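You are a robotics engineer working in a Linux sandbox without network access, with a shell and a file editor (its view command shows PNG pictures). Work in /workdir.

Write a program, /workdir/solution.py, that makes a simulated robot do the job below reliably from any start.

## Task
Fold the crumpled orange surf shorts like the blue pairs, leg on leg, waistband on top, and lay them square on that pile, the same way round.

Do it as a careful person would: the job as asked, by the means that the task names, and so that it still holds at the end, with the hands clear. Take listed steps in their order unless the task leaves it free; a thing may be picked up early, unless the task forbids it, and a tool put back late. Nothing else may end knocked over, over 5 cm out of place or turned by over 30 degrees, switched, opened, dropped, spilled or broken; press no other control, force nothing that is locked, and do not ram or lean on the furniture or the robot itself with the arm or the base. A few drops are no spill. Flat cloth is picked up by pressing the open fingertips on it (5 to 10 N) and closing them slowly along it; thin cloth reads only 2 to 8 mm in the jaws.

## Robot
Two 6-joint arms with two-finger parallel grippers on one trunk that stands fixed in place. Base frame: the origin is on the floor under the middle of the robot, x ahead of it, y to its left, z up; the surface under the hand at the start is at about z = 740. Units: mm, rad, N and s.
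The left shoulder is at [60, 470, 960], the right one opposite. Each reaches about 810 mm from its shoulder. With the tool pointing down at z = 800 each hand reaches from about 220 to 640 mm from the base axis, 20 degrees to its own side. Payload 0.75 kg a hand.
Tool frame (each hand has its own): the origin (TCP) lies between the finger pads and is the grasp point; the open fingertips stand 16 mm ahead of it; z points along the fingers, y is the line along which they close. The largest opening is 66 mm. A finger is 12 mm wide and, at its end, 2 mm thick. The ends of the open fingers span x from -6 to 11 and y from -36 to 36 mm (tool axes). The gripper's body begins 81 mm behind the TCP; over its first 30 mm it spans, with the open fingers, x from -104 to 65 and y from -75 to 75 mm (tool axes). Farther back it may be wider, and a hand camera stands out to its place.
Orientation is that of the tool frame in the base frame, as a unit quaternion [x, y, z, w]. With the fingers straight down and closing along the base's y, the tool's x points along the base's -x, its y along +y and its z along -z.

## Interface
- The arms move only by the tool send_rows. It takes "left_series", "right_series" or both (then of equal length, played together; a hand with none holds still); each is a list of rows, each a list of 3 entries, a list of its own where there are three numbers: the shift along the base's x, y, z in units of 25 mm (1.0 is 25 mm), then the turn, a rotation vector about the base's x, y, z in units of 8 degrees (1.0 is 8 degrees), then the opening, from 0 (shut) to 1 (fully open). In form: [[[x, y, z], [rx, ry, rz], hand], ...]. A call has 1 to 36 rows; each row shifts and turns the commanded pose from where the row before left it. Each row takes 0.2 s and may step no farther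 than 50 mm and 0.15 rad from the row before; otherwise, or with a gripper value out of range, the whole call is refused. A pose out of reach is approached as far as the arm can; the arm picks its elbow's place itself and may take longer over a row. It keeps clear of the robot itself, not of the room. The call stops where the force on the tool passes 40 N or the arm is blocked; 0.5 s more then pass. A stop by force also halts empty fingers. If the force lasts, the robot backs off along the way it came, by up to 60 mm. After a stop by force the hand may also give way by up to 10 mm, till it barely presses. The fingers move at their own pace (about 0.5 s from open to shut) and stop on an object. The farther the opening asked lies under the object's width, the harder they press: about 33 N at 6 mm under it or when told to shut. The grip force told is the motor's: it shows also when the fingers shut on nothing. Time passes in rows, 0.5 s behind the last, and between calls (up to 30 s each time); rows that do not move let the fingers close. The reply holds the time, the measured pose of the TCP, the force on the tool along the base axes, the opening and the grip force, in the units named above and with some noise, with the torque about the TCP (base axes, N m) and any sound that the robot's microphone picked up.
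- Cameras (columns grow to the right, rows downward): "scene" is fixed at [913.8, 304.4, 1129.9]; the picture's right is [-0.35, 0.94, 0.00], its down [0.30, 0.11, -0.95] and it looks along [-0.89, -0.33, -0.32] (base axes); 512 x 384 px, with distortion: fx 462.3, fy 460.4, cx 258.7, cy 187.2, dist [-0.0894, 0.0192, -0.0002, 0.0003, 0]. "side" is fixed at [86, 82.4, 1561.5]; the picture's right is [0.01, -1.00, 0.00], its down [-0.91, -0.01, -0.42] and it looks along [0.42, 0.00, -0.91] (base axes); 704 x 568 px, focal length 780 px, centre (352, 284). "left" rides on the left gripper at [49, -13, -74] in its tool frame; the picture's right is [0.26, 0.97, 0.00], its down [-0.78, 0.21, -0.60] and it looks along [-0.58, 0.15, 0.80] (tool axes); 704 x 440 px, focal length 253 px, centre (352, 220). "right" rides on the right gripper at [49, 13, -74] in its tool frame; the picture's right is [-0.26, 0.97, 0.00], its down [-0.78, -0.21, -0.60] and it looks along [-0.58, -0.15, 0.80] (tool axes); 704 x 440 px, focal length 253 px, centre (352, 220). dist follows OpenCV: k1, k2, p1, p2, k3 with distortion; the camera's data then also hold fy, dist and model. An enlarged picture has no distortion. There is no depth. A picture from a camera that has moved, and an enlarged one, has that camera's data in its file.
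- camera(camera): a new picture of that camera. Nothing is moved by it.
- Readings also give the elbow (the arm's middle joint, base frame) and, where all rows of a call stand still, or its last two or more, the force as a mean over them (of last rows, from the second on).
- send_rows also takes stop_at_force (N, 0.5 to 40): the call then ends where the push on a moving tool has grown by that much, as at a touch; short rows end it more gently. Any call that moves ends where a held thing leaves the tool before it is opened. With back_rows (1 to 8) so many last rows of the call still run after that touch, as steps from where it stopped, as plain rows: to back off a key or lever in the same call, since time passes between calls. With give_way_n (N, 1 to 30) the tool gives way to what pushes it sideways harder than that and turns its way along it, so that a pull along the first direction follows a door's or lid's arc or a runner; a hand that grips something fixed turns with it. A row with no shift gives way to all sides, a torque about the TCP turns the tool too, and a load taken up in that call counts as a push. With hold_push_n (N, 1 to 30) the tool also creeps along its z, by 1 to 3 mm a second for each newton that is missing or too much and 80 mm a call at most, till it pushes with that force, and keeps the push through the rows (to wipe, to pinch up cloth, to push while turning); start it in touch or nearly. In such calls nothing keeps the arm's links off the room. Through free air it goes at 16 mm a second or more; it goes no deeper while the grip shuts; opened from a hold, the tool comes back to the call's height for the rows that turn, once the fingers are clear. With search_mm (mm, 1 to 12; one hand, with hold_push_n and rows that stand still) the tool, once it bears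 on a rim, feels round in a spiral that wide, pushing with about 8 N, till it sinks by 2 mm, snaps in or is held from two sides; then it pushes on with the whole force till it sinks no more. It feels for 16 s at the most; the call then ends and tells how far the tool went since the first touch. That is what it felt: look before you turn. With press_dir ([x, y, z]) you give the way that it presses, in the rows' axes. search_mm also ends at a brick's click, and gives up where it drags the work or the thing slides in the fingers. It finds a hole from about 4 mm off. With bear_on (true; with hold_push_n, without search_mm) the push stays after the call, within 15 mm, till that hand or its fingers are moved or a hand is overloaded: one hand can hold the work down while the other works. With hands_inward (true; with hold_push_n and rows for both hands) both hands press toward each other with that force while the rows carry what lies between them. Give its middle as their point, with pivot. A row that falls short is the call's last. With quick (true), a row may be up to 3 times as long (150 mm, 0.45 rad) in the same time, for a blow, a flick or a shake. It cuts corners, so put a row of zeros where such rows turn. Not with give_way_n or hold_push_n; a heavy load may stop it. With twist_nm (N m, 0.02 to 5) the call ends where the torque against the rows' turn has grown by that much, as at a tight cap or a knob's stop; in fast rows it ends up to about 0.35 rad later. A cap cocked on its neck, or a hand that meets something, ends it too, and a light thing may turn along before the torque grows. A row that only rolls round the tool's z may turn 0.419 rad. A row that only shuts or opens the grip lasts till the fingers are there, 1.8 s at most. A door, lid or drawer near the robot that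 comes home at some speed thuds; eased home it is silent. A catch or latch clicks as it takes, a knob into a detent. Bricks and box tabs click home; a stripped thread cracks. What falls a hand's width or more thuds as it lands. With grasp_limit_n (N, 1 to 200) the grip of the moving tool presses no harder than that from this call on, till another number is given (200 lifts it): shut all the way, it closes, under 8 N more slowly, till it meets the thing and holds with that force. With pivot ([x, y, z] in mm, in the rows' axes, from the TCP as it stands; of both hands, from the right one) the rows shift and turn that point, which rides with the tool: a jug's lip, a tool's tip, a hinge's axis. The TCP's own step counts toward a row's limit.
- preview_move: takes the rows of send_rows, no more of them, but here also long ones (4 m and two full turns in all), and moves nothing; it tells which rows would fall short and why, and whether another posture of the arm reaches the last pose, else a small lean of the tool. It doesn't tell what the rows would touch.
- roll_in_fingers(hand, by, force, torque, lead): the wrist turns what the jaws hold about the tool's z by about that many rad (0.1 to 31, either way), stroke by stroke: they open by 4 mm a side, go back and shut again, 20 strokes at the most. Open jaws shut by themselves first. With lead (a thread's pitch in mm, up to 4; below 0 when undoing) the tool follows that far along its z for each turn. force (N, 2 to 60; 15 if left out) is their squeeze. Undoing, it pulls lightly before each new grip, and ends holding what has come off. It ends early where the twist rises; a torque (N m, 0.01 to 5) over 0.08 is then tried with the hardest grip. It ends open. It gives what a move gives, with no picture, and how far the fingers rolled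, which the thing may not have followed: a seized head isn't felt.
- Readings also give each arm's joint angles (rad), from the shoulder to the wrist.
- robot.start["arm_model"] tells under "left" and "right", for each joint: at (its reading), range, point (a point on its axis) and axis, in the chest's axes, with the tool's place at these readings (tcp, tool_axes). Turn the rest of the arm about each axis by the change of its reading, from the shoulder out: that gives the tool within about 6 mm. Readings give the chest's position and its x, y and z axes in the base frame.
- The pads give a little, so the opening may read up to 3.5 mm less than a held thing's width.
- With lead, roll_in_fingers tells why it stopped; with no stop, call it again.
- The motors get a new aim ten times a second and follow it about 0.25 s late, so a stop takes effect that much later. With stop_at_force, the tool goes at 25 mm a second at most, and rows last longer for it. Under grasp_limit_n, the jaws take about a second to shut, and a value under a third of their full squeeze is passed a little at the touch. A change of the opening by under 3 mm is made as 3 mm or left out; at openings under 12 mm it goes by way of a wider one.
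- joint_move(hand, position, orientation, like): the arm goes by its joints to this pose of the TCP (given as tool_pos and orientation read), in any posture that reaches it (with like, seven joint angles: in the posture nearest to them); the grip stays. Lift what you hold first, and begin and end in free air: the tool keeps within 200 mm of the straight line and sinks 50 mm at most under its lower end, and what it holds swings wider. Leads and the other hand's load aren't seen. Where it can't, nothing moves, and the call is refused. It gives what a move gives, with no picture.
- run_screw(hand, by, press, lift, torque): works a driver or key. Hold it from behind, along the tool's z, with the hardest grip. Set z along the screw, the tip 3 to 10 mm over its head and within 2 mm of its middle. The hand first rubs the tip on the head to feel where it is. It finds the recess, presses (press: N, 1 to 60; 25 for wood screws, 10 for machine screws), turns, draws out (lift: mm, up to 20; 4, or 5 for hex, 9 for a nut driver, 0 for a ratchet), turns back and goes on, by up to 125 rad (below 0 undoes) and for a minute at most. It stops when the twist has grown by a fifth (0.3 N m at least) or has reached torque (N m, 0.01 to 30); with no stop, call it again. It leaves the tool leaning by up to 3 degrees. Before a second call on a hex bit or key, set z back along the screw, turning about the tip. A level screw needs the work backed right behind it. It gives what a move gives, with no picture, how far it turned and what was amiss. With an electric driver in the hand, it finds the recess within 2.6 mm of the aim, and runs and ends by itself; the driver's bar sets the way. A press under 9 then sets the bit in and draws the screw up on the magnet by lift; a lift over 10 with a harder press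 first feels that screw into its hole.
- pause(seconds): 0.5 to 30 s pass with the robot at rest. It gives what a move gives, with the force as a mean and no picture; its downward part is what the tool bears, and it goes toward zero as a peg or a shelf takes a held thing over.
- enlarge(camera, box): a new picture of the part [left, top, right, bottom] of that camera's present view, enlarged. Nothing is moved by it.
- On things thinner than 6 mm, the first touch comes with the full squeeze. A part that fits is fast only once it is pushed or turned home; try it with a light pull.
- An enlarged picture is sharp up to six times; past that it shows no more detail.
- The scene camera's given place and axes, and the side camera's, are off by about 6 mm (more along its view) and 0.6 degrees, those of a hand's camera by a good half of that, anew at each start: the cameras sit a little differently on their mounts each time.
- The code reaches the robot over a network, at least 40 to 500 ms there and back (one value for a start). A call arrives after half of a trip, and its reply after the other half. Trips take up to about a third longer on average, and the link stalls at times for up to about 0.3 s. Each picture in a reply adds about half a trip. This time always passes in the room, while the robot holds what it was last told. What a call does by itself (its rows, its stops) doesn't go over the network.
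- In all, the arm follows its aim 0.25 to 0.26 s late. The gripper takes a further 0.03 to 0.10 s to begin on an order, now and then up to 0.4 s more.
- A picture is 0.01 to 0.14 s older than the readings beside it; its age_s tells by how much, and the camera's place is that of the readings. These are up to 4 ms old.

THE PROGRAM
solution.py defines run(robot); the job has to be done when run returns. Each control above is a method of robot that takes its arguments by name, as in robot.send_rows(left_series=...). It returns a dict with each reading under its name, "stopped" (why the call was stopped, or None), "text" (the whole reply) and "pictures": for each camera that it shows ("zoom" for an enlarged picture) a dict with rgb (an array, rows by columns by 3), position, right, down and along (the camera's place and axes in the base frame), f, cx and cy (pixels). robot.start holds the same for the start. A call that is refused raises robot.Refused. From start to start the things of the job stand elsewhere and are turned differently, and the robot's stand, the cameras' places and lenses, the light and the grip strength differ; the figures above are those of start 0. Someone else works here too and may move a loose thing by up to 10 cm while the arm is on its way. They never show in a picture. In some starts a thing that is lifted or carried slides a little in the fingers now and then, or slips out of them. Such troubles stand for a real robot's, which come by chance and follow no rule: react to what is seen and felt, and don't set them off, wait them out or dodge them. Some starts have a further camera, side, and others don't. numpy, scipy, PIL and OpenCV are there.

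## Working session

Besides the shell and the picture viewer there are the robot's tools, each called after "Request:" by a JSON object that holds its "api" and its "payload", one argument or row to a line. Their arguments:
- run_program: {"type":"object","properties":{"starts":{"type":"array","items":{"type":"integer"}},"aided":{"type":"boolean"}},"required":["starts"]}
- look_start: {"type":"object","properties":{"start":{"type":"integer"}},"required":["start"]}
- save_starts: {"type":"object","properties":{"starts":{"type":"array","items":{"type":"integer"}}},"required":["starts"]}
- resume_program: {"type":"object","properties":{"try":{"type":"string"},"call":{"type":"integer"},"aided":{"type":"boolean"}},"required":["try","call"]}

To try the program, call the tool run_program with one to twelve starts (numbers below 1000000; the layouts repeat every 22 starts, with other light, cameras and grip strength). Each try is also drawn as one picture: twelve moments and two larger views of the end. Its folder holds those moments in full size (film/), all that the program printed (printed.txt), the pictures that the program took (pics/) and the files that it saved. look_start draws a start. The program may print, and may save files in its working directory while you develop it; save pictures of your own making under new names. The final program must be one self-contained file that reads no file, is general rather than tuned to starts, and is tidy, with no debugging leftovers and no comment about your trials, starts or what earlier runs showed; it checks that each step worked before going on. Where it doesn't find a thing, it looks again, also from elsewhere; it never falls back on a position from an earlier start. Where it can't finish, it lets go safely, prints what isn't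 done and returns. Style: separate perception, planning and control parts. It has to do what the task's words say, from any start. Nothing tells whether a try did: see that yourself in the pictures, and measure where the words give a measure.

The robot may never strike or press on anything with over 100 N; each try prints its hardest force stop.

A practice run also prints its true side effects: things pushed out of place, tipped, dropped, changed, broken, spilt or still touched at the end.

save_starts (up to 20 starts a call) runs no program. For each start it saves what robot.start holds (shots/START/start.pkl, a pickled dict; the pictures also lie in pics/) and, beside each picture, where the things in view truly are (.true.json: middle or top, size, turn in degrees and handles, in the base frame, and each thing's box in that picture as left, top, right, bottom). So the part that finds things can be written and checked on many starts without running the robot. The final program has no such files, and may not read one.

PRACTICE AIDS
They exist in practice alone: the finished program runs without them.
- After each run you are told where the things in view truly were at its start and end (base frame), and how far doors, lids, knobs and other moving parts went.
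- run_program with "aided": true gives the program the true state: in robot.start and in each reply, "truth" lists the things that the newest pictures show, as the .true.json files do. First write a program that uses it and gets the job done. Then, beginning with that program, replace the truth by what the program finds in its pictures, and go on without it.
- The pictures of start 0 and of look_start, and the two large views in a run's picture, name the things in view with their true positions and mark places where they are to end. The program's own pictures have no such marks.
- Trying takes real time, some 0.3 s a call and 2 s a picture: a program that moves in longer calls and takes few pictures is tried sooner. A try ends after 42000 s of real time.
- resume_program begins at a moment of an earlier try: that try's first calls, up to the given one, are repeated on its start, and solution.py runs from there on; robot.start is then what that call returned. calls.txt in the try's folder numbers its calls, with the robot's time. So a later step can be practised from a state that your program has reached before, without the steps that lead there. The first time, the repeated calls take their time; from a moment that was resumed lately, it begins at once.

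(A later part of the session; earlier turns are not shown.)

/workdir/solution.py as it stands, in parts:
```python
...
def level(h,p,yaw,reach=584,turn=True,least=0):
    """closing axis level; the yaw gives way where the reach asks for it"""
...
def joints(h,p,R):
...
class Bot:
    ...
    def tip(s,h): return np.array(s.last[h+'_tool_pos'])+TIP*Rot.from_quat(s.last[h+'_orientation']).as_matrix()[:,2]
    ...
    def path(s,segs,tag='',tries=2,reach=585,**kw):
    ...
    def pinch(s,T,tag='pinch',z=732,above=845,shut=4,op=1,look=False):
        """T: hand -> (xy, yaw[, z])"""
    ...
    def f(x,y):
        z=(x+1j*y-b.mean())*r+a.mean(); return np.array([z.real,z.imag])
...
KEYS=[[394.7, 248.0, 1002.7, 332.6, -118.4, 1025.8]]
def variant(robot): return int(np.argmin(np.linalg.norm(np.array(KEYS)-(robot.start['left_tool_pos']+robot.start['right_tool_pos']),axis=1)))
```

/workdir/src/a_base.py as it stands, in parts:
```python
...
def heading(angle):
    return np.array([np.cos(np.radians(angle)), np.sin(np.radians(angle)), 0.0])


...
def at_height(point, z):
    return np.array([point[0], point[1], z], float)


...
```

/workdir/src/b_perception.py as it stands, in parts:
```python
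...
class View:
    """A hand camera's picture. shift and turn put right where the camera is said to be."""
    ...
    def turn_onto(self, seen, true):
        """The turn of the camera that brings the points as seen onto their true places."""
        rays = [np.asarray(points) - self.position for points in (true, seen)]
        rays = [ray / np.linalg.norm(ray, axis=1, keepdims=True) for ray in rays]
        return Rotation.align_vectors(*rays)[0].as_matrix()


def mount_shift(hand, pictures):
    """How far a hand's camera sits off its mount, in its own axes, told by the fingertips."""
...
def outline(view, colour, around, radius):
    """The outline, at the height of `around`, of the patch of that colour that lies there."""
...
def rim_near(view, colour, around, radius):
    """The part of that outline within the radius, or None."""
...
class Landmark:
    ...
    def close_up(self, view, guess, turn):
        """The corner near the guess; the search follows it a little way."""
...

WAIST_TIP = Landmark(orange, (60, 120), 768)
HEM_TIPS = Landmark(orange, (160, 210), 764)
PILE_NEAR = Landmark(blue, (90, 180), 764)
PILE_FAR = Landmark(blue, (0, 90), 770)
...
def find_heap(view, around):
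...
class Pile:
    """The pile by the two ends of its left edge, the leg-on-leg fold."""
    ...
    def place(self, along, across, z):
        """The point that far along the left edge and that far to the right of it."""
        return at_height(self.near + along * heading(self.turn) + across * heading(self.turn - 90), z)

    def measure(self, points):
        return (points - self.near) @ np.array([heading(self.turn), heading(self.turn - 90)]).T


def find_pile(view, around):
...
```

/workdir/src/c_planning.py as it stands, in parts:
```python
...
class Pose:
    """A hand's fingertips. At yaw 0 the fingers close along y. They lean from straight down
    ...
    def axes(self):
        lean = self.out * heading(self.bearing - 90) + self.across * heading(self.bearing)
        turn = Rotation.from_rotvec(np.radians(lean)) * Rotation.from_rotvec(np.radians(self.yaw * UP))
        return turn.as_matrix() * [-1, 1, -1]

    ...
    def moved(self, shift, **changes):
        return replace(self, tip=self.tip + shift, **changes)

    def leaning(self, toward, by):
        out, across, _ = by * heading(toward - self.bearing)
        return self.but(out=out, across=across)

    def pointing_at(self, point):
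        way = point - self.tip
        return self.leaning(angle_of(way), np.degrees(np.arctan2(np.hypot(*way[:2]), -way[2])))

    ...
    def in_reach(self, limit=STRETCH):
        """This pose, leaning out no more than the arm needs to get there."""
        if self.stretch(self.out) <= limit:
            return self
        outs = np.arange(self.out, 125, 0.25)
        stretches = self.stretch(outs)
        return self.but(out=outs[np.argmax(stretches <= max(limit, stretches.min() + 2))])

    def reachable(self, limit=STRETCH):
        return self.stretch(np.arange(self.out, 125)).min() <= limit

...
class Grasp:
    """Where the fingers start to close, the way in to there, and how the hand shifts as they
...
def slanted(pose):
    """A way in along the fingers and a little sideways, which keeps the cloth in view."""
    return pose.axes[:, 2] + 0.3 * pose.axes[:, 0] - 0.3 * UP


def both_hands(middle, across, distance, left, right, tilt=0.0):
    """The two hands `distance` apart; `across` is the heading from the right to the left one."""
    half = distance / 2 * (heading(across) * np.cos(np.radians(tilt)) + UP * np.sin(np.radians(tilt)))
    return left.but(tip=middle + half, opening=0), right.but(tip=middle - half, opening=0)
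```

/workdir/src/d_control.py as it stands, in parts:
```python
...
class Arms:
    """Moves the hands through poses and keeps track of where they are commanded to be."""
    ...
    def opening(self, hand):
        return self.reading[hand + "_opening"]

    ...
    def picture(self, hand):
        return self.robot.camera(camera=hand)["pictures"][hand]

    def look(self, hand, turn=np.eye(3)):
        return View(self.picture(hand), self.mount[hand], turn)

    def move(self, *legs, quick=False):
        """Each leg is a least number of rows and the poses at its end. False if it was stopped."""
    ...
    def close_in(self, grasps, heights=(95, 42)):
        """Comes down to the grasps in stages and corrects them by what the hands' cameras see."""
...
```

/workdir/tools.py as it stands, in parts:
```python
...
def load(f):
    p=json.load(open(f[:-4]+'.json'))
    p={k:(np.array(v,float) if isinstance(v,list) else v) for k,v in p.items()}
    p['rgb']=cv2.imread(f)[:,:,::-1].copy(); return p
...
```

```bash
cd /workdir && sed -i 's/WAIST_TIP = Landmark(orange, (60, 120), 768)/WAIST_TIP = Landmark(orange, (60, 120), 761)/; s/HEM_TIPS = Landmark(orange, (160, 210), 764)/HEM_TIPS = Landmark(orange, (160, 210), 751)/' src/b_perception.py && cat > exp/j1.py <<'EOF'

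def offset(point, turn, ahead, left, z):
    return at_height(point + ahead * heading(turn) + left * heading(turn + 90), z)

def waist_grasp(tip, turn):
    tilt, y0, y1, z = V['neck']
    pose = Pose(LEFT, offset(tip, turn, 12, y0 - 280, z), turn - 8).leaning(turn - 98, tilt).in_reach()
    def correct(view):
        seen = WAIST_TIP.close_up(view, tip, turn); NOTE['waist'] = seen
        return None if seen is None else waist_grasp(seen, turn)
    return Grasp(pose, pose.axes[:, 2], (y1 - y0) * heading(turn + 90), correct)

def hems_grasp(tip, turn):
    pose = Pose(RIGHT, offset(tip, turn, 25, 2, 733), turn + 15)
    rake = np.zeros(3)
    lv = pose.level()
    if np.hypot(lv.out, lv.across) <= V['lvl'] and abs(lv.yaw - pose.yaw) < 1: pose = lv
    else:
        pose = pose.moved(heading(turn + 105) * V['rake'][0]).in_reach()
        slope = abs(pose.axes[2, 1]); rake = heading(turn + 105) * V['rake'][1] * min(1, slope / .3) - 31 * slope * UP
        pose = pose.but(out=pose.moved(rake).in_reach().out).moved((33 * slope + 1) * UP)
    def correct(view):
        seen = HEM_TIPS.close_up(view, tip, turn); NOTE['hems'] = seen
        return None if seen is None else hems_grasp(seen, turn)
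    return Grasp(pose, slanted(pose), rake, correct)

def edge_point(view, guess, facing):
    """Where the cloth's edge crosses the line through the guess along that heading."""
    rim = rim_near(view, orange, guess, 75)
    if rim is None: return None
    rim = rim[np.abs((rim - guess) @ heading(facing + 90)) < 10]
    return None if not len(rim) else guess + ((rim - guess) @ heading(facing)).max() * heading(facing)

def centre_grasp(edge):
    pose = Pose(LEFT, at_height(edge + [12, 0, 0], 731), 90, opening=.7).level()
    def correct(view):
        seen = edge_point(view, edge, 180); NOTE['C'] = seen
        return None if seen is None else centre_grasp(seen)
    return Grasp(pose, slanted(pose), correct=correct)

def hip_grasp(edge):
    pose = Pose(RIGHT, at_height(edge - [22, 0, 0], 731), 92).level(); out = heading(pose.yaw - 90)
    pose = pose.but(tip=at_height(edge - 22 * out, 731))
    def correct(view):
        seen = edge_point(view, edge, 0); NOTE['H'] = seen
        return None if seen is None else hip_grasp(seen)
    return Grasp(pose, slanted(pose), -24 * out, correct)

TABLE_VIEW = Pose(LEFT, np.array([250., 400, 1200]), -25).pointing_at(np.array([290., 60, 760]))
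def pile_view(pile):
    return Pose(RIGHT, pile.place(-95, 158, 1200), 15).pointing_at(pile.place(25, 118, 760))

class Job:
    def __init__(s, robot): s.arms = Arms(robot); s.robot = robot
    def survey(s):
        a = s.arms; guess = Pile(np.array([295., -220, 764]), np.array([573., -220, 770]))
        a.move((1, TABLE_VIEW, pile_view(guess)), quick=True)
        pics = {h: a.picture(h) for h in HANDS}
        for h in HANDS: a.mount[h] = mount_shift(h, [pics[h], s.robot.start['pictures'][h]])
        s.view = View(pics[LEFT], a.mount[LEFT]); s.heap = find_heap(s.view, np.array([450., 110, 0]))
        pile = find_pile(View(pics[RIGHT], a.mount[RIGHT]), guess.place(139, 158, 0)); found = []
        for mark, g in ((PILE_NEAR, pile.near), (PILE_FAR, pile.far)):
            for k in range(2):
                a.move((1, Pose(RIGHT, at_height(g, 830 if k else 880), 0)), quick=True); g = mark.close_up(a.look(RIGHT), g, 0 * pile.turn)
            found.append(g)
        s.pile = Pile(*found); s.over = pile_view(s.pile); a.move((1, s.over), quick=True); v = a.look(RIGHT); pile = find_pile(v, s.pile.place(139, 158, 0))
        s.pile_turn = v.turn_onto([pile.near, pile.far], found); CHECK_PILE(s, pile)
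    def leg_on_leg(s):
        a = s.arms; h = s.heap
        G = a.close_in([waist_grasp(h.waist, h.turn), hems_grasp(h.hems, h.turn)])
        s.table_turn = s.view.turn_onto([h.waist, h.hems], [NOTE['waist'], NOTE['hems']]); CHECK_HEAP(s, G)
        ok = a.pinch(G); SAY('shut')
        x0 = s.pile.near[0] + 25; y = max(20, s.pile.near[1] + 250); l, r = a.aim[LEFT], a.aim[RIGHT]
        def at(x, z, lean):
            p, q = both_hands(np.array([x0 + x, y, z]), 90, 398, Pose(LEFT, UP, -10), Pose(RIGHT, UP, 85)); return p.leaning(-100, lean), q
        a.move((4, l.moved(110 * UP), r.moved(110 * UP)), (1, *at(258, 1160, 20)), (3, *at(348, 1090, 20)), (3, *at(313, 990, 20)), (7, *at(73, 815, 20)), (4, *at(0, 757, 15))); SAY('held')
        l, r = a.aim[LEFT], a.aim[RIGHT]
        a.move((1, l.moved(2 * UP, opening=.5), r.moved(2 * UP, opening=.6)), (2, l.moved([0, 4, 8], opening=.5), r.moved(8 * UP, opening=.6)), (2, l.moved([0, 25, 80], opening=.5), r.moved(90 * UP, opening=.6)))
        a.move((1, TABLE_VIEW, Pose(RIGHT, np.array([330., -330, 980]), 60)), quick=True)
        return outline(a.look(LEFT, s.table_turn), orange, np.array([x0 + 100, y, 752]), 150)
    def take_across(s, rim):
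        a = s.arms; x0 = rim[:, 0].min(); top = rim[(rim[:, 0] > x0 + 50) & (rim[:, 0] < x0 + 140), 1].max(); k = top - V['u']
        cut = rim[np.abs(rim[:, 1] - k) < 8, 0]; C, H = np.array([cut.min(), k, 750]), np.array([cut.max(), k, 750]); CHECK_HALF(s, top, C, H)
        G = a.close_in([centre_grasp(C), hip_grasp(H)]); print('CH', NOTE['C'][0].round(), NOTE['H'][0].round(), end='; ')
        a.pinch(G); SAY('shut'); return NOTE['H'][0] - NOTE['C'][0]
    def lay(s, width):
        a = s.arms; d = width - 52; l, r = a.aim[LEFT], a.aim[RIGHT]; m = (l.tip + r.tip) / 2; yr = r.yaw - 90; gam, tau, low = V['lay']; t = s.pile.turn
        def hands(mid, phi, g=0, tilt=0, out=0): return both_hands(mid, phi, d, Pose(LEFT, UP, phi - 90), Pose(RIGHT, UP, yr + phi - 90 + g, out), tilt)
        def at(along, z, g, tilt):
            c = s.pile.place(along, 16, z)
            while not Pose(LEFT, c, 0).reachable(596): c = c + [0, 2, 0]
            return hands(c - d / 2 * (heading(90 + t) * np.cos(np.radians(tilt)) + UP * np.sin(np.radians(tilt))), 90 + t, g, tilt, 10)
        prof = [(3, 300, 1025, 1), (5, 165, 900, 1), (5, 55, 820, .3), (2, 22, 798, 0)] if not low else [(3, 320, 1000, 1), (4, 255, 880, 1), (3, 190, 840, .6), (4, 100, 818, .2), (4, 22, 798, 0)]
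        a.move((5, *hands(at_height(m, 890), 180)), (4, *hands(at_height(m + [10, -10, 0], 1065), 172)), (8, *at(345, 1075 + tau * 2, gam, tau))); SAY('hang'); TRUTH()
        a.move(*[(n, *at(x, z + tau * 2 * k, gam * min(1, 2 * k), tau * k)) for n, x, z, k in prof])
        l, r = a.aim[LEFT], a.aim[RIGHT]; print('c', l.tip[:2], end='; ')
        a.move((2, r.moved([0, -8, -10]), l.moved([0, 3, 0], opening=.35)), (2, l.moved([-15, 50, 25], opening=.35), r.moved([0, -12, -6], opening=.5)), (2, l.moved([-20, 130, 80], opening=.35), r.moved([0, -25, 60], opening=.5)))
        a.move((1, Pose(LEFT, np.array([330., 200, 1000]), 0, 20), s.over), quick=True)
    def packet(s):
        rim = outline(s.arms.look(RIGHT, s.pile_turn), orange, s.pile.place(120, 140, 782), 100); CHECK_PACKET(s, rim); return rim

def run(robot):
    job = Job(SPY(robot)); DEBUG(job); job.survey(); rim = job.leg_on_leg()
    if not GOOD_HALF(): return
    job.lay(job.take_across(rim)); job.packet()

NECK = dict(A=(30, 252, 246, 755), B=(40, 254, 246, 759), C=(20, 250, 248, 751))
LAY = [(45, 0, 0), (0, 0, 1), (0, 15, 0), (25, 12, 1)]
def variant_values(k):
    return dict(neck=NECK['ABC'[k % 3]], lvl=20, rake=[(0, 14), (6, 14)][k // 2 % 2], u=258, lay=LAY[k % 4])
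EOF
cat > exp/dbg.py <<'EOF'

import json, time
np.set_printoptions(suppress=True, precision=0, linewidth=200)
NOTE = {}; V = {}; DBG = {}
I = lambda v: ' '.join('%.0f' % x for x in np.ravel(v))
class SPY:
    def __init__(s, robot):
        s.r = robot; s.start = robot.start; s.Refused = robot.Refused; s.f = open('log.jsonl', 'w'); s.tr = s.blue = None; s.n = 0; s.arms = None; DBG['spy'] = s; s.log('start', robot.start)
    def log(s, tag, r):
        for t in r.get('truth', []):
            if t['name'].startswith('orange'): s.tr = t
            if 'blue' in t['name'] and t['centre'][2] > 758: s.blue = t
        d = {k: v for k, v in r.items() if k not in ('pictures', 'text', 'arm_model')}; d['tag'] = tag; d['call'] = s.n; s.n += 1
        if s.arms: d['aim'] = {h: [*p.tip, p.yaw, p.out, p.across, p.opening] for h, p in s.arms.aim.items()}
        s.f.write(json.dumps(d, default=lambda o: o.tolist()) + '\n'); s.f.flush(); return r
    def send_rows(s, **k):
        r = s.r.send_rows(**k); odd = [f'{a[:24]} {str(b)[:75]}' for a, b in r.items() if a.startswith('stopped in') or 'out of reach' in a]
        if odd: print(f'!{s.n} t={r["time"]}', *odd, end='; ')
        s.pending = r; return r
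    def camera(s, camera): return s.log('cam ' + camera, s.r.camera(camera=camera))
    def enlarge(s, **k): return s.log('zoom', s.r.enlarge(**k))
def DEBUG(job):
    spy = DBG['spy']; spy.arms = job.arms; DBG['job'] = job; k = variant(spy); V.update(variant_values(k)); print('variant', k, end='; '); DBG['t0'] = spy.tr
    send = spy.send_rows
    def flush():
        if getattr(spy, 'pending', None): r, spy.pending = spy.pending, None; spy.log('move', r)
    def wrapped(**k): flush(); return send(**k)
    spy.send_rows = wrapped; play = job.arms._play
    def played(*a): r = play(*a); flush(); return r
    job.arms._play = played
def SAY(tag): a = DBG['job'].arms; print(tag, a.reading['time'], [a.opening(h) for h in HANDS], end='; ')
def TRUTH(cam='scene'): DBG['spy'].camera(cam)
def heap_frame(t):
    a = np.array(np.array(t['own_corners'])[:, :2].tolist() + [t['neck'][:2]]) @ [1, 1j]; b = np.array([[492, 92], [467, 214], [479, 158], [531, 136], [446, 265]]) @ [1, 1j]
    r = ((a - a.mean()) * np.conj(b - b.mean())).sum(); r /= abs(r)
    def inv(p): z = (p[0] + 1j * p[1] - a.mean()) / r + b.mean(); return np.array([z.real, z.imag])
    return inv, np.degrees(np.angle(r))
def true_pile():
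    b = DBG['spy'].blue; c = np.array(b['centre'], float); t = b['yaw'] + 90; n = c - 139 * heading(t) + 158.5 * heading(t + 90); return Pile(n, n + 278 * heading(t))
def CHECK_PILE(s, wide):
    if DBG['spy'].blue: p = true_pile(); print('pile err', I((s.pile.near - p.near)[:2]), ',', I((s.pile.far - p.far)[:2]), 'cam %.0f' % np.degrees(Rotation.from_matrix(s.pile_turn).magnitude()), end='; ')
def CHECK_HEAP(s, G):
    if DBG['t0']:
        inv, a = heap_frame(DBG['t0']); print('heap turn err %.0f wide' % (s.heap.turn - a), I(inv(s.heap.waist) - [428.5, 280]), ',', I(inv(s.heap.hems) - [283, 86]), 'close', I(inv(NOTE['waist']) - [428.5, 280]), ',', I(inv(NOTE['hems']) - [283, 86]), 'lean', I([G[1].pose.out, G[1].pose.across]), end='; ')
def GOOD_HALF():
    TRUTH('side' if 'side' in DBG['spy'].start['pictures'] else 'scene'); t = DBG['spy'].tr
    if not t: return True
    c = np.array(t['own_corners']); dO, dW = np.linalg.norm(c[0] - c[1]), np.linalg.norm((c[2] - c[3])[:2]); print('dO %.0f dW %.0f' % (dO, dW), end='; '); return dO < 75 and dW < 45
def CHECK_HALF(s, top, C, H):
    t = DBG['spy'].tr; print('top err %.0f' % (top - t['neck'][1]) if t else '', 'CH', I([C[0], H[0], C[1]]), end='; ')
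def CHECK_PACKET(s, rim):
    t = DBG['spy'].tr; m = s.pile.measure(rim); print('\nseen', I([m[:, 0].min(), m[:, 0].max(), m[:, 1].min(), m[:, 1].max()]), end=' ')
    if t:
        p = true_pile(); print('|', ', '.join(n + ' ' + I(p.measure(np.array(q))) for n, q in zip(['O0', 'O1', 'W2', 'W3', 'N'], t['own_corners'] + [t['neck']])), 'box', ', '.join(I(p.measure(np.array(q))) for q in t['corners']), 'top %.0f' % t['top_z'], 't', s.arms.reading['time'], end='; ')
EOF
cat > mk2.py <<'EOF'
"""mk2.py job.py starts...: builds solution.py with the experiment wrapper"""
import sys,pickle,glob
src=''.join(open(f).read() for f in sorted(glob.glob('src/[a-d]_*.py'))+sys.argv[1].split(',')+['exp/dbg.py'])
keys=[pickle.load(open(f'shots/{i}/start.pkl','rb')) for i in sys.argv[2:]]
src+=f"KEYS={[k['left_tool_pos']+k['right_tool_pos']+list(map(float,k['pictures']['scene']['position'])) for k in keys]}\ndef variant(robot): s=robot.start; return int(np.argmin(np.linalg.norm(np.array(KEYS)-(s['left_tool_pos']+s['right_tool_pos']+list(s['pictures']['scene']['position'])),axis=1)))\n"
open('solution.py','w').write(src)
EOF
cat > dry4.py <<'EOF'
"""dry run of solution.py against a kinematic stub that draws flat outlines"""
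import sys,pickle,json,numpy as np,os,importlib.util,cv2,time
from scipy.spatial.transform import Rotation as Rot
sys.path.insert(0,'/workdir/exp'); import lib2
AX=np.array([[0.2565,0.9666,0.0],[-0.775,0.2062,-0.5974],[-0.5776,0.1525,0.8021]])
HEAP=[(455,264,768),(442,266,765),(415,270,768),(385,222,750),(330,175,745),(355,140,745),(305,135,750),(290,103,752),(300,88,750),(290,72,752),(300,60,750),(385,-10,760),(470,0,750),(572,-22,745),(604,78,742),(500,200,750)]
PILE=[(-139,158),(139,158),(139,-27),(61,-60),(61,-158),(-139,-110)]
class Stub:
    class Refused(Exception): pass
    def __init__(s,i):
        s.start=pickle.load(open(f'/workdir/shots/{i}/start.pkl','rb')); T=s.start['truth']=[t for c in ('side','scene','right') for t in json.load(open(f'/workdir/shots/{i}/pics/000_{c}.true.json'))['things']]; s.s=dict(s.start); s.s.pop('arm_model')
        s.t=[t for t in T if t['name'].startswith('orange')][0]; f,a=lib2.heap_frame(s.t); s.cloth=np.array([[*f(x,y),z] for x,y,z in HEAP])
        b=[t for t in T if 'blue' in t['name'] and t['centre'][2]>758] or [dict(name='blue',centre=[436,-410,764],yaw=-89)]; T+=b; s.pile=np.array([[x+b[0]['centre'][0],y+b[0]['centre'][1],768] for x,y in PILE]); s.k=0
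        s.fing={h:(np.asarray(s.start['pictures'][h]['rgb']).max(2)<70)&(np.arange(440)[:,None]>135) for h in('left','right')}; s.n=0
    def send_rows(s,**k):
        s.s=dict(s.s); n=0; s.n+=1; was=s.s['left_opening']
        for h in('left','right'):
            J=[]
            for r in k.get(h+'_series',[]):
                m=3 if k.get('quick') else 1
                assert np.linalg.norm(r[0])*25<=50*m and np.radians(np.linalg.norm(r[1])*8)<=.15*m and 0<=r[2]<=1
                p=np.array(s.s[h+'_tool_pos'])+np.array(r[0])*25; s.s[h+'_tool_pos']=p.tolist(); R=Rot.from_rotvec(np.radians(r[1])*8)*Rot.from_quat(s.s[h+'_orientation'])
                s.s[h+'_orientation']=R.as_quat().tolist(); s.s[h+'_opening']=max(5,r[2]*66); w,j=lib2.joints(h,p,R.as_matrix()); J.append([w,*j])
            n=max(n,len(J)); J=np.array(J)
            if len(J) and (J[:,0].max()>598.5 or np.abs(np.diff(J[:,1],prepend=J[0,1])).max()>(45 if k.get('quick') else 25) or J[:,2].max()>120 or np.abs(J[:,3]).max()>165): print('\n  PLAN',s.n,h,'reach %.0f'%J[:,0].max(),'q4',J[:,1].round(),'q5',J[:,2].min().round(),J[:,2].max().round(),'q6',J[:,3].min().round(),J[:,3].max().round())
        assert n<=36
        if was<6 and s.s['left_opening']>6:
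            s.k+=1; x,y,_=s.s['left_tool_pos']
            if y>100 and s.k==1: y-=5; s.cloth=np.array([(x-28,y,750),(x+160,y,750),(x+240,y-200,750),(x+245,y-440,750),(x-28,y-430,750)]); s.t=dict(s.t,own_corners=[[0,0,0]]*4,neck=[x,y,750])
            else: s.cloth=s.pile*[1,1,0]+[-15,20,782]
        s.s['time']=round(s.s['time']+n*.2+.7,1); return s.s
    def camera(s,camera):
        s.s['time']+=.3
        if camera not in('left','right'): return dict(truth=[s.t])
        R=Rot.from_quat(s.s[camera+'_orientation']).as_matrix(); m=np.array([1,1 if camera=='left' else -1,1]); A=AX*m*np.array([[m[1]],[1],[1]])@R.T; c=np.array(s.s[camera+'_tool_pos'])+R@(np.array([48.8,-12.8,-73.6])*m)
        im=np.full((440,704,3),(165,125,85),np.uint8)
        for V,col in((s.pile,(40,80,170)),(s.cloth,(200,85,40))):
            X=np.concatenate([np.linspace(a,b,30) for a,b in zip(V,np.roll(V,-1,0))]); d=(X-c)@A.T; u=d[:,:2]/np.maximum(d[:,2:],5)*252.9+[351.5,219.5]; cv2.fillPoly(im,[np.round(u).astype(np.int32)],col)
        im[s.fing[camera]]=30
        if os.environ.get('SAVE'): cv2.imwrite(f'dry_{s.n}_{camera}.png',im[:,:,::-1])
        return dict(truth=[s.t],pictures={camera:dict(rgb=im,position=c,right=A[0],down=A[1],along=A[2],f=252.9,cx=352,cy=220)})
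sp=importlib.util.spec_from_file_location('sol','/workdir/solution.py'); m=importlib.util.module_from_spec(sp); sys.modules['sol']=m; sp.loader.exec_module(m)
os.chdir('/workdir/tmp')
for i in sys.argv[1:]:
    print('\n== start',i); t=time.process_time(); m.run(Stub(int(i))); print('cpu %.1f'%(time.process_time()-t))
EOF
python mk2.py exp/j1.py 7 0 12 16 2 4 13 14 19 20 21 9 && python dry4.py 7 0 12 16 2 4 13 14 19 20 21 9
```

```text
== start 7
variant 0; pile err 2 5 , 1 1 cam 2; heap turn err -2 wide 10 -3 , 2 4 close 7 -0 , -3 2 lean 0 -0; shut 17.4 [5, 5]; held 24.5 [5, 5]; dO 0 dW 0; top err 4 CH 292 560 -11; CH 290.0 559.0; shut 36.4 [5, 5]; hang 41.9 [5, 5]; c [ 318. -259.]; 
seen -18 267 -20 301 | O0 -290 -259, O1 -290 -259, W2 -290 -259, W3 -290 -259, N 36 -497 box 46 -224, 320 -117, 358 -216, 174 -418 top 825 t 50.0; cpu 0.8

== start 0
variant 1; pile err 0 4 , -1 -0 cam 2; heap turn err -1 wide 10 -8 , 4 -6 close 9 -8 , -4 0 lean 6 -8; shut 17.8 [5, 5]; held 24.7 [5, 5]; dO 0 dW 0; top err -0 CH 285 552 -15; CH 294.0 557.0; shut 36.8 [5, 5]; hang 42.3 [5, 5]; c [ 316. -260.]; 
seen -18 268 -21 298 | O0 -290 -259, O1 -290 -259, W2 -290 -259, W3 -290 -259, N 34 -497 box 4 -334, 282 -227, 315 -326, 138 -524 top 825 t 50.599999999999994; cpu 0.8

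== start 12
variant 2; pile err 1 0 , -0 -4 cam 2; heap turn err -2 wide 7 -3 , -1 4 close 4 -0 , -2 -2 lean 0 -0; shut 17.4 [5, 5]; held 24.7 [5, 5]; dO 0 dW 0; top err 1 CH 291 558 -13; CH 290.0 562.0; shut 36.6 [5, 5]; hang 42.3 [5, 5]; c [ 317. -259.]; 
seen -18 269 -20 298 | O0 -290 -259, O1 -290 -259, W2 -290 -259, W3 -290 -259, N 35 -497 box 45 -238, 302 -90, 352 -182, 208 -404 top 825 t 50.0; cpu 0.8

== start 16
variant 3; pile err 0 4 , -1 -1 cam 2; heap turn err -1 wide 7 -4 , 1 -1 close 5 -2 , -3 -0 lean 0 -0; shut 17.6 [5, 5]; held 24.5 [5, 5]; dO 0 dW 0; top err 3 CH 289 557 -12; CH 290.0 558.0; shut 36.6 [5, 5]; hang 42.3 [5, 5]; c [ 317. -258.]; 
seen -18 268 -20 299 | O0 -290 -259, O1 -290 -259, W2 -290 -259, W3 -290 -259, N 34 -497 box 24 -278, 311 -215, 332 -317, 119 -489 top 825 t 50.599999999999994; cpu 0.8

== start 2
variant 4; pile err 3 -2 , 2 -6 cam 2; heap turn err -1 wide 7 -5 , 2 -3 close 4 -7 , 1 -4 lean 27 0; shut 17.6 [5, 5]; held 25.1 [5, 5]; dO 0 dW 0; top err -1 CH 294 561 -16; CH 296.0 567.0; shut 37.0 [5, 5]; hang 42.5 [5, 5]; c [ 320. -258.]; 
seen -18 267 -20 297 | O0 -290 -259, O1 -290 -259, W2 -290 -259, W3 -290 -259, N 38 -496 box 20 -390, 226 -181, 300 -255, 215 -514 top 825 t 50.599999999999994; cpu 0.8

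== start 4
variant 5; pile err 5 3 , 4 -1 cam 2; heap turn err -2 wide 8 -8 , -0 -4 close 4 -5 , 1 1 lean 20 0; shut 17.4 [5, 5]; held 24.9 [5, 5]; dO 0 dW 0; top err 2 CH 297 563 -13; CH 300.0 566.0; shut 36.8 [5, 5]; hang 42.3 [5, 5]; c [ 321. -257.]; 
seen -20 268 -21 300 | O0 -290 -259, O1 -290 -259, W2 -290 -259, W3 -290 -259, N 39 -496 box 68 -337, 269 -122, 345 -195, 279 -452 top 825 t 50.599999999999994; cpu 0.8

== start 13
variant 6; pile err 5 1 , 4 -3 cam 2; heap turn err -2 wide 9 -3 , -0 -1 close 4 -4 , 1 -0 lean 44 0; shut 17.8 [5, 5]; held 25.5 [5, 5]; dO 0 dW 0; top err 2 CH 347 614 15; CH 346.0 620.0; shut 37.4 [5, 5]; hang 42.9 [5, 5]; c [ 371. -219.]; 
seen -18 270 -20 299 | O0 -341 -210, O1 -341 -210, W2 -341 -210, W3 -341 -210, N 38 -474 box 2 -350, 218 -152, 289 -230, 190 -485 top 825 t 50.599999999999994; cpu 0.9

== start 14
variant 7; pile err 7 3 , 6 -1 cam 2; heap turn err -2 wide 7 -6 , -1 -2 close 3 -7 , 3 2 lean 28 0; shut 17.6 [5, 5]; held 25.1 [5, 5]; dO 0 dW 0; top err 1 CH 300 567 -14; CH 301.0 570.0; shut 37.0 [5, 5]; hang 42.5 [5, 5]; c [ 323. -257.]; 
seen -18 270 -20 300 | O0 -290 -259, O1 -290 -259, W2 -290 -259, W3 -290 -259, N 41 -496 box 5 -393, 237 -208, 300 -292, 190 -534 top 825 t 50.8; cpu 0.9

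== start 19
variant 8; pile err 2 3 , 1 -1 cam 2; heap turn err -1 wide 3 3 , -2 3 close 2 2 , -2 -1 lean 29 0; shut 17.8 [5, 5]; held 24.7 [5, 5]; dO 0 dW 0; top err 6 CH 293 563 70; CH 290.0 562.0; shut 36.4 [5, 5]; hang 42.1 [5, 5]; c [ 318. -167.]; 
seen -19 270 -22 299 | O0 -292 -159, O1 -292 -159, W2 -292 -159, W3 -292 -159, N 36 -475 box 18 -290, 302 -215, 328 -315, 123 -497 top 825 t 50.199999999999996; cpu 0.7

== start 20
variant 9; pile err 8 -4 , 7 -8 cam 2; heap turn err -2 wide 7 -3 , -2 -2 close 3 -4 , 6 -6 lean 50 0; shut 17.8 [5, 5]; held 25.3 [5, 5]; dO 0 dW 0; top err -1 CH 308 578 56; CH 300.0 582.0; shut 37.0 [5, 5]; hang 42.7 [5, 5]; c [ 324. -174.]; 
seen -18 266 -20 292 | O0 -292 -159, O1 -292 -159, W2 -292 -159, W3 -292 -159, N 41 -469 box 5 -359, 237 -179, 301 -263, 195 -506 top 825 t 51.0; cpu 0.8

== start 21
variant 10; pile err 3 -2 , 2 -6 cam 2; heap turn err -1 wide 9 -0 , 2 -2 close 6 -4 , 0 -5 lean 17 0; shut 17.6 [5, 5]; held 25.1 [5, 5]; dO 0 dW 0; top err 1 CH 292 563 10; CH 293.0 568.0; shut 36.8 [5, 5]; hang 42.5 [5, 5]; c [ 319. -222.]; 
seen -18 268 -21 298 | O0 -291 -209, O1 -291 -209, W2 -291 -209, W3 -291 -209, N 37 -471 box 35 -296, 250 -97, 322 -174, 224 -430 top 825 t 50.199999999999996; cpu 0.8

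== start 9
variant 11; pile err 2 4 , 0 -1 cam 2; heap turn err -1 wide 5 -5 , -0 -4 close 4 -4 , -3 0 lean 19 0; shut 17.8 [5, 5]; held 24.7 [5, 5]; dO 0 dW 0; top err 1 CH 289 558 66; CH 295.0 558.0; shut 36.4 [5, 5]; hang 42.1 [5, 5]; c [ 318. -166.]; 
seen -19 270 -20 300 | O0 -292 -159, O1 -292 -159, W2 -292 -159, W3 -292 -159, N 35 -477 box 45 -244, 332 -180, 355 -282, 143 -455 top 825 t 50.4; cpu 0.7
```

Request:
{"api": "run_program", "payload": {
  "starts": [7,0,12,16,2,4,13,14,19,20,21,9],
  "aided": true
}}

```text
start 7: the program ran to its end; ended at 30 s after 25 calls; force stops 0; side effects: none; picture: runs/013_start7/film.png
truly, at the start (base frame, mm): orange surf shorts middle [488.0, 18.0, 767.0], its own corners (two of the hem, then the upper outer ends) [[536.0, -14.0, 741.0], [515.0, 108.0, 741.0], [525.0, 51.0, 753.0], [576.0, 28.0, 741.0]], the middle of its top edge [496.0, 160.0, 773.0], 24% lying open; folded blue shorts middle [436.0, -410.0, 764.0], turned -89.0 degrees; folded blue shorts middle [428.0, -413.0, 748.0], turned -91.0 degrees
truly, at the end (base frame, mm): orange surf shorts middle [388.0, 19.0, 753.0], its own corners (two of the hem, then the upper outer ends) [[479.0, -205.0, 742.0], [490.0, -2.0, 745.0], [391.0, 118.0, 743.0], [500.0, 213.0, 768.0]], the middle of its top edge [326.0, 211.0, 752.0], 46% lying open; folded blue shorts middle [436.0, -410.0, 764.0], turned -89.0 degrees; folded blue shorts middle [428.0, -413.0, 748.0], turned -91.0 degrees
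variant 0; pile err 10 2 , 3 -6 cam 3; heap turn err 3 wide -8 -21 , -4 -35 close 4 -4 , 2 -3 lean 0 -0; shut 18.7 [6.4, 5.8]; held 25.9 [3.6, 5.5]; dO 203 dW 145;

start 0: the program ran to its end; ended at 30 s after 25 calls; force stops 0; side effects: none; picture: runs/013_start0/film.png
truly, at the start (base frame, mm): orange surf shorts middle [443.0, 123.0, 767.0], its own corners (two of the hem, then the upper outer ends) [[492.0, 92.0, 741.0], [467.0, 214.0, 741.0], [479.0, 158.0, 753.0], [531.0, 136.0, 741.0]], the middle of its top edge [446.0, 265.0, 773.0], 24% lying open; folded blue shorts middle [436.0, -410.0, 764.0], turned -89.0 degrees; folded blue shorts middle [428.0, -413.0, 748.0], turned -91.0 degrees
truly, at the end (base frame, mm): orange surf shorts middle [531.0, -148.0, 765.0], its own corners (two of the hem, then the upper outer ends) [[460.0, -198.0, 747.0], [440.0, -209.0, 743.0], [595.0, -208.0, 742.0], [729.0, -173.0, 752.0]], the middle of its top edge [687.0, -71.0, 741.0], 25% lying open; folded blue shorts middle [436.0, -410.0, 764.0], turned -89.0 degrees; folded blue shorts middle [428.0, -413.0, 748.0], turned -91.0 degrees
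variant 1; pile err -3 0 , -8 -0 cam 6; heap turn err -2 wide -0 14 , 0 27 close -4 5 , 3 -11 lean 4 -5; shut 18.9 [0.0, 5.3]; held 25.9 [0.0, 3.8]; dO 23 dW 138;

start 12: the program ran to its end; ended at 32 s after 25 calls; force stops 0; side effects: none; picture: runs/013_start12/film.png
truly, at the start (base frame, mm): orange surf shorts middle [491.0, 3.0, 767.0], its own corners (two of the hem, then the upper outer ends) [[534.0, -34.0, 741.0], [529.0, 90.0, 741.0], [532.0, 32.0, 753.0], [580.0, 2.0, 741.0]], the middle of its top edge [517.0, 144.0, 773.0], 24% lying open; folded blue shorts middle [436.0, -410.0, 764.0], turned -89.0 degrees; folded blue shorts middle [428.0, -413.0, 748.0], turned -91.0 degrees
truly, at the end (base frame, mm): orange surf shorts middle [378.0, 63.0, 754.0], its own corners (two of the hem, then the upper outer ends) [[510.0, -196.0, 742.0], [463.0, 20.0, 741.0], [394.0, 165.0, 745.0], [481.0, 233.0, 767.0]], the middle of its top edge [325.0, 246.0, 778.0], 46% lying open; folded blue shorts middle [436.0, -410.0, 764.0], turned -89.0 degrees; folded blue shorts middle [428.0, -413.0, 748.0], turned -91.0 degrees
variant 2; pile err 14 13 , 9 -4 cam 2; heap turn err -2 wide 37 -17 , 30 -10 close 2 -7 , 1 6 lean 0 -0; shut 20.2 [8.7, 6.0]; held 27.6 [8.1, 5.5]; dO 221 dW 110;

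start 16: the program ran to its end; ended at 50 s after 40 calls; force stops 0; side effects: none; picture: runs/013_start16/film.png
truly, at the start (base frame, mm): orange surf shorts middle [455.0, 94.0, 767.0], its own corners (two of the hem, then the upper outer ends) [[507.0, 70.0, 741.0], [468.0, 187.0, 741.0], [487.0, 133.0, 753.0], [541.0, 117.0, 741.0]], the middle of its top edge [441.0, 236.0, 773.0], 24% lying open; folded blue shorts middle [436.0, -410.0, 764.0], turned -89.0 degrees; folded blue shorts middle [428.0, -413.0, 748.0], turned -91.0 degrees
truly, at the end (base frame, mm): orange surf shorts middle [442.0, -258.0, 772.0], its own corners (two of the hem, then the upper outer ends) [[429.0, -429.0, 774.0], [524.0, -170.0, 741.0], [606.0, -151.0, 787.0], [567.0, -328.0, 804.0]], the middle of its top edge [523.0, -154.0, 786.0], 37% lying open
variant 3; pile err 6 -1 , 1 -5 cam 3; heap turn err -2 wide 26 -13 , 19 -8 close 5 0 , 1 -1 lean 0 -0; shut 16.1 [2.7, 8.3]; held 23.0 [2.5, 5.5]; dO 24 dW 17; top err 10 CH 339 571 -23; CH 330.0 557.0; shut 34.5 [8.0, 6.9]; hang 40.2 [2.9, 3.5]; !35 t=43.1 left hand out of reach,  row 7 (row 7: the arm is stretched; short by 24.0 mm and 0.035 rad); c [ 323. -256.]; !37 t=47.4 left hand out of reach,  row 4 (row 4: the arm can't take that pose from this posture; short by 23.0; !38 t=48.2 left hand out of reach,  row 1 (row 1: the arm can't take that pose from this posture; short by 36.0; 
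seen -14 328 -151 224 | O0 132 177, O1 231 -80, W2 313 -97, W3 271 79, N 230 -96 box 10 224, 293 117, 301 -121, 94 -161 top 821 t 50.1;

start 2: the program ran to its end; ended at 37 s after 25 calls; force stops 0; side effects: none; picture: runs/013_start2/film.png
truly, at the start (base frame, mm): orange surf shorts middle [464.0, 117.0, 767.0], its own corners (two of the hem, then the upper outer ends) [[495.0, 68.0, 741.0], [526.0, 189.0, 741.0], [512.0, 132.0, 753.0], [549.0, 90.0, 741.0]], the middle of its top edge [529.0, 244.0, 773.0], 24% lying open; folded blue shorts middle [436.0, -410.0, 764.0], turned -89.0 degrees; folded blue shorts middle [428.0, -413.0, 748.0], turned -91.0 degrees; shallow washing basket middle [770.0, 550.0, 775.0], turned -90.0 degrees
truly, at the end (base frame, mm): orange surf shorts middle [577.0, -188.0, 771.0], its own corners (two of the hem, then the upper outer ends) [[551.0, -165.0, 773.0], [619.0, -149.0, 741.0], [642.0, -133.0, 763.0], [714.0, -170.0, 741.0]], the middle of its top edge [596.0, -77.0, 741.0], 22% lying open; folded blue shorts middle [436.0, -410.0, 764.0], turned -88.0 degrees; folded blue shorts middle [428.0, -413.0, 748.0], turned -91.0 degrees
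variant 4; pile err 13 4 , 6 -7 cam 4; heap turn err 2 wide -32 27 , -20 32 close -5 5 , -4 -4 lean 28 0; shut 23.6 [0.0, 4.0]; held 31.3 [0.0, 2.5]; dO 77 dW 81;

start 4: the program ran to its end; ended at 35 s after 28 calls; force stops 0; side effects: none; picture: runs/013_start4/film.png
truly, at the start (base frame, mm): orange surf shorts middle [513.0, 61.0, 767.0], its own corners (two of the hem, then the upper outer ends) [[543.0, 11.0, 741.0], [577.0, 131.0, 741.0], [562.0, 75.0, 753.0], [597.0, 32.0, 741.0]], the middle of its top edge [582.0, 186.0, 773.0], 24% lying open; folded blue shorts middle [436.0, -410.0, 764.0], turned -89.0 degrees; folded blue shorts middle [428.0, -413.0, 748.0], turned -91.0 degrees
truly, at the end (base frame, mm): orange surf shorts middle [365.0, 40.0, 752.0], its own corners (two of the hem, then the upper outer ends) [[473.0, -163.0, 742.0], [453.0, 15.0, 752.0], [370.0, 129.0, 743.0], [460.0, 244.0, 767.0]], the middle of its top edge [304.0, 231.0, 755.0], 46% lying open; folded blue shorts middle [436.0, -410.0, 764.0], turned -89.0 degrees; folded blue shorts middle [428.0, -413.0, 748.0], turned -91.0 degrees
variant 5; pile err -8 -0 , -6 5 cam 6; heap turn err -2 wide 71 -20 , 55 -23 close 7 -3 , 6 -8 lean 16 0; shut 23.1 [8.2, 6.2]; held 30.7 [7.5, 3.5]; dO 179 dW 146;

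start 13: the program crashed; ended at 25 s after 30 calls; force stops 0; side effects: none; picture: runs/013_start13/film.png
truly, at the start (base frame, mm): orange surf shorts middle [498.0, 135.0, 767.0], its own corners (two of the hem, then the upper outer ends) [[531.0, 88.0, 741.0], [556.0, 210.0, 741.0], [545.0, 153.0, 753.0], [584.0, 112.0, 741.0]], the middle of its top edge [557.0, 265.0, 774.0], 24% lying open; folded blue shorts middle [486.0, -360.0, 764.0], turned -89.0 degrees; folded blue shorts middle [478.0, -363.0, 748.0], turned -91.0 degrees
truly, at the end (base frame, mm): orange surf shorts middle [498.0, 135.0, 767.0], its own corners (two of the hem, then the upper outer ends) [[531.0, 88.0, 741.0], [556.0, 210.0, 741.0], [545.0, 153.0, 753.0], [584.0, 112.0, 741.0]], the middle of its top edge [557.0, 265.0, 774.0], 24% lying open; shallow washing basket middle [820.0, 600.0, 775.0], turned -90.0 degrees
variant 6; pile err 8 9 , 0 -1 cam 2; !29 t=24.1 right hand out of reach, row 1 (row 1: joint 2 at its end (1 is at the shoulder); short by 40.0 mm a; !30 t=25.0 right hand out of reach, row 1 (row 1: joint 2 at its end (1 is at the shoulder); short by 34.0 mm a; Traceback (most recent call last):
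  File "<frozen runpy>", line 203, in _run_module_as_main
  File "<frozen runpy>", line 88, in _run_code
  File "solution.py", line 587, in run
    job = Job(SPY(robot)); DEBUG(job); job.survey(); rim = job.leg_on_leg()
                                                           ~~~~~~~~~~~~~~^^
  File "solution.py", line 555, in leg_on_leg
    s.table_turn = s.view.turn_onto([h.waist, h.hems], [NOTE['waist'], NOTE['hems']]); CHECK_HEAP(s, G)
                                                                                       ~~~~~~~~~~^^^^^^
  File "solution.py", line 638, in CHECK_HEAP
    inv, a = heap_frame(DBG['t0']); print('heap turn err %.0f wide' % (s.heap.turn - a), I(inv(s.heap.waist) - [428.5, 280]), ',', I(inv(s.heap.hems) - [283, 86]), 'close', I(inv(NOTE['waist']) - [428.5, 280]), ',', I(inv(NOTE['hems']) - [283, 86]), 'lean', I([G[1].pose.out, G[1].pose.across]), end='; ')
                                                                                                                                                                                                                                                                     ~^^^
TypeError: 'NoneType' object is not subscriptable

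start 14: the program ran to its end; ended at 30 s after 25 calls; force stops 0; side effects: none; picture: runs/013_start14/film.png
truly, at the start (base frame, mm): orange surf shorts middle [448.0, 134.0, 767.0], its own corners (two of the hem, then the upper outer ends) [[486.0, 90.0, 741.0], [499.0, 214.0, 741.0], [494.0, 156.0, 753.0], [536.0, 120.0, 741.0]], the middle of its top edge [495.0, 269.0, 773.0], 24% lying open; shallow washing basket middle [770.0, 550.0, 775.0], turned -90.0 degrees
truly, at the end (base frame, mm): orange surf shorts middle [534.0, -149.0, 764.0], its own corners (two of the hem, then the upper outer ends) [[507.0, -201.0, 757.0], [419.0, -226.0, 741.0], [529.0, -92.0, 743.0], [598.0, -105.0, 741.0]], the middle of its top edge [578.0, 26.0, 754.0], 25% lying open; folded blue shorts middle [436.0, -410.0, 764.0], turned -89.0 degrees; folded blue shorts middle [428.0, -413.0, 748.0], turned -91.0 degrees
variant 7; pile err 10 8 , 6 -4 cam 2; heap turn err -4 wide -6 8 , -14 28 close -4 3 , -5 5 lean 29 0; shut 18.6 [0.0, 4.8]; held 26.3 [0.0, 2.5]; dO 93 dW 70;

start 19: the program ran to its end; ended at 27 s after 26 calls; force stops 0; side effects: none; picture: runs/013_start19/film.png
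truly, at the start (base frame, mm): orange surf shorts middle [452.0, 200.0, 767.0], its own corners (two of the hem, then the upper outer ends) [[504.0, 173.0, 741.0], [469.0, 293.0, 741.0], [486.0, 237.0, 753.0], [539.0, 219.0, 741.0]], the middle of its top edge [445.0, 342.0, 773.0], 24% lying open; folded blue shorts middle [436.0, -310.0, 764.0], turned -89.0 degrees; folded blue shorts middle [428.0, -313.0, 748.0], turned -91.0 degrees
truly, at the end (base frame, mm): orange surf shorts middle [469.0, 298.0, 762.0], its own corners (two of the hem, then the upper outer ends) [[660.0, 343.0, 742.0], [583.0, 269.0, 765.0], [407.0, 294.0, 797.0], [444.0, 412.0, 775.0]], the middle of its top edge [315.0, 340.0, 791.0], 28% lying open; folded blue shorts middle [436.0, -310.0, 764.0], turned -89.0 degrees; folded blue shorts middle [428.0, -313.0, 748.0], turned -91.0 degrees
variant 8; pile err -1 20 , 4 9 cam 3; heap turn err 0 wide -8 9 , -0 18 close -4 -1 , 1 10 lean 34 0; shut 15.5 [6.7, 7.3]; !21 t=20.0 stopped in row 17 (right the held thing left the tool; the commanded pose is now the measured one; held 24.0 [6.1, 0.0]; dO 109 dW 124;

start 20: the program ran to its end; ended at 29 s after 27 calls; force stops 0; side effects: none; picture: runs/013_start20/film.png
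truly, at the start (base frame, mm): orange surf shorts middle [452.0, 207.0, 767.0], its own corners (two of the hem, then the upper outer ends) [[488.0, 163.0, 741.0], [503.0, 286.0, 741.0], [497.0, 229.0, 753.0], [539.0, 191.0, 741.0]], the middle of its top edge [500.0, 341.0, 773.0], 24% lying open; folded blue shorts middle [436.0, -310.0, 764.0], turned -89.0 degrees; folded blue shorts middle [428.0, -313.0, 748.0], turned -91.0 degrees
truly, at the end (base frame, mm): orange surf shorts middle [488.0, 105.0, 756.0], its own corners (two of the hem, then the upper outer ends) [[543.0, -126.0, 742.0], [494.0, 88.0, 741.0], [475.0, 243.0, 778.0], [509.0, 263.0, 754.0]], the middle of its top edge [337.0, 299.0, 767.0], 44% lying open; folded blue shorts middle [436.0, -310.0, 764.0], turned -89.0 degrees; folded blue shorts middle [428.0, -313.0, 748.0], turned -91.0 degrees
variant 9; pile err -0 4 , -1 -0 cam 2; heap turn err -6 wide 42 -9 , 20 4 close 4 0 , -1 -0 lean 52 0; !20 t=16.4 right hand out of reach, row 8 (row 8: joint 2 at its end (1 is at the shoulder); short by 7.0 mm an; !21 t=17.2 right hand out of reach, row 1 (row 1: joint 2 at its end (1 is at the shoulder); short by 12.0 mm a; !22 t=18.1 right hand out of reach, row 1 (row 1: joint 2 at its end (1 is at the shoulder); short by 10.0 mm a; shut 18.1 [2.9, 1.8]; held 25.9 [2.5, 1.8]; dO 220 dW 39;

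start 21: the program ran to its end; ended at 50 s after 40 calls; force stops 0; side effects: none; picture: runs/013_start21/film.png
truly, at the start (base frame, mm): orange surf shorts middle [482.0, 81.0, 767.0], its own corners (two of the hem, then the upper outer ends) [[515.0, 34.0, 741.0], [541.0, 155.0, 741.0], [529.0, 99.0, 753.0], [568.0, 58.0, 741.0]], the middle of its top edge [542.0, 210.0, 773.0], 24% lying open; folded blue shorts middle [436.0, -360.0, 764.0], turned -89.0 degrees; folded blue shorts middle [428.0, -363.0, 748.0], turned -91.0 degrees
truly, at the end (base frame, mm): orange surf shorts middle [505.0, -232.0, 785.0], its own corners (two of the hem, then the upper outer ends) [[417.0, -383.0, 773.0], [592.0, -162.0, 745.0], [645.0, -124.0, 748.0], [656.0, -257.0, 767.0]], the middle of its top edge [579.0, -86.0, 765.0], 28% lying open; folded blue shorts middle [436.0, -360.0, 764.0], turned -89.0 degrees; folded blue shorts middle [428.0, -363.0, 748.0], turned -91.0 degrees
variant 10; pile err 16 13 , 11 -6 cam 4; heap turn err -4 wide 37 -28 , 23 -21 close 7 -3 , -6 7 lean 22 0; shut 16.9 [2.5, 5.0]; held 24.5 [2.5, 5.0]; dO 45 dW 35; top err 10 CH 336 568 14; CH 345.0 561.0; shut 36.2 [8.3, 4.7]; !33 t=41.8 left hand out of reach,  row 24 (row 24: the arm is stretched; short by 18.0 mm and 0.14 rad); hang 41.8 [6.1, 4.3]; !35 t=44.0 left hand out of reach,  row 6 (row 6: the arm is stretched; short by 6.0 mm and 0.017 rad); !36 t=45.1 left hand out of reach,  row 1 (row 1: the arm is stretched; short by 38.0 mm and 0.122 rad); !37 t=46.1 left hand out of reach,  row 1 (row 1: the arm is stretched; short by 36.0 mm and 0.122 rad); c [ 511. -181.]; !39 t=49.5 left hand out of reach,  row 1 (row 1: the arm can't take that pose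 from this posture; short by 30.0; 
seen 56 306 -106 250 | O0 120 181, O1 298 -37, W2 352 -74, W3 361 59, N 287 -113 box 69 56, 92 227, 361 59, 288 -121 top 845 t 49.5;

start 9: the program ran to its end; ended at 31 s after 25 calls; force stops 0; side effects: none; picture: runs/013_start9/film.png
truly, at the start (base frame, mm): orange surf shorts middle [478.0, 160.0, 767.0], its own corners (two of the hem, then the upper outer ends) [[530.0, 135.0, 741.0], [491.0, 253.0, 741.0], [510.0, 199.0, 753.0], [564.0, 183.0, 741.0]], the middle of its top edge [465.0, 302.0, 774.0], 24% lying open; folded blue shorts middle [436.0, -310.0, 764.0], turned -89.0 degrees; folded blue shorts middle [428.0, -313.0, 748.0], turned -91.0 degrees
truly, at the end (base frame, mm): orange surf shorts middle [384.0, 127.0, 752.0], its own corners (two of the hem, then the upper outer ends) [[497.0, -106.0, 742.0], [494.0, 81.0, 742.0], [389.0, 228.0, 742.0], [490.0, 329.0, 765.0]], the middle of its top edge [322.0, 329.0, 757.0], 48% lying open; folded blue shorts middle [436.0, -310.0, 764.0], turned -89.0 degrees; folded blue shorts middle [428.0, -313.0, 748.0], turned -91.0 degrees
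variant 11; pile err 0 22 , 1 9 cam 4; heap turn err -0 wide -10 7 , -7 15 close -3 -0 , -3 7 lean 21 0; shut 20.0 [7.6, 6.1]; held 27.2 [7.3, 3.1]; dO 187 dW 143;
```

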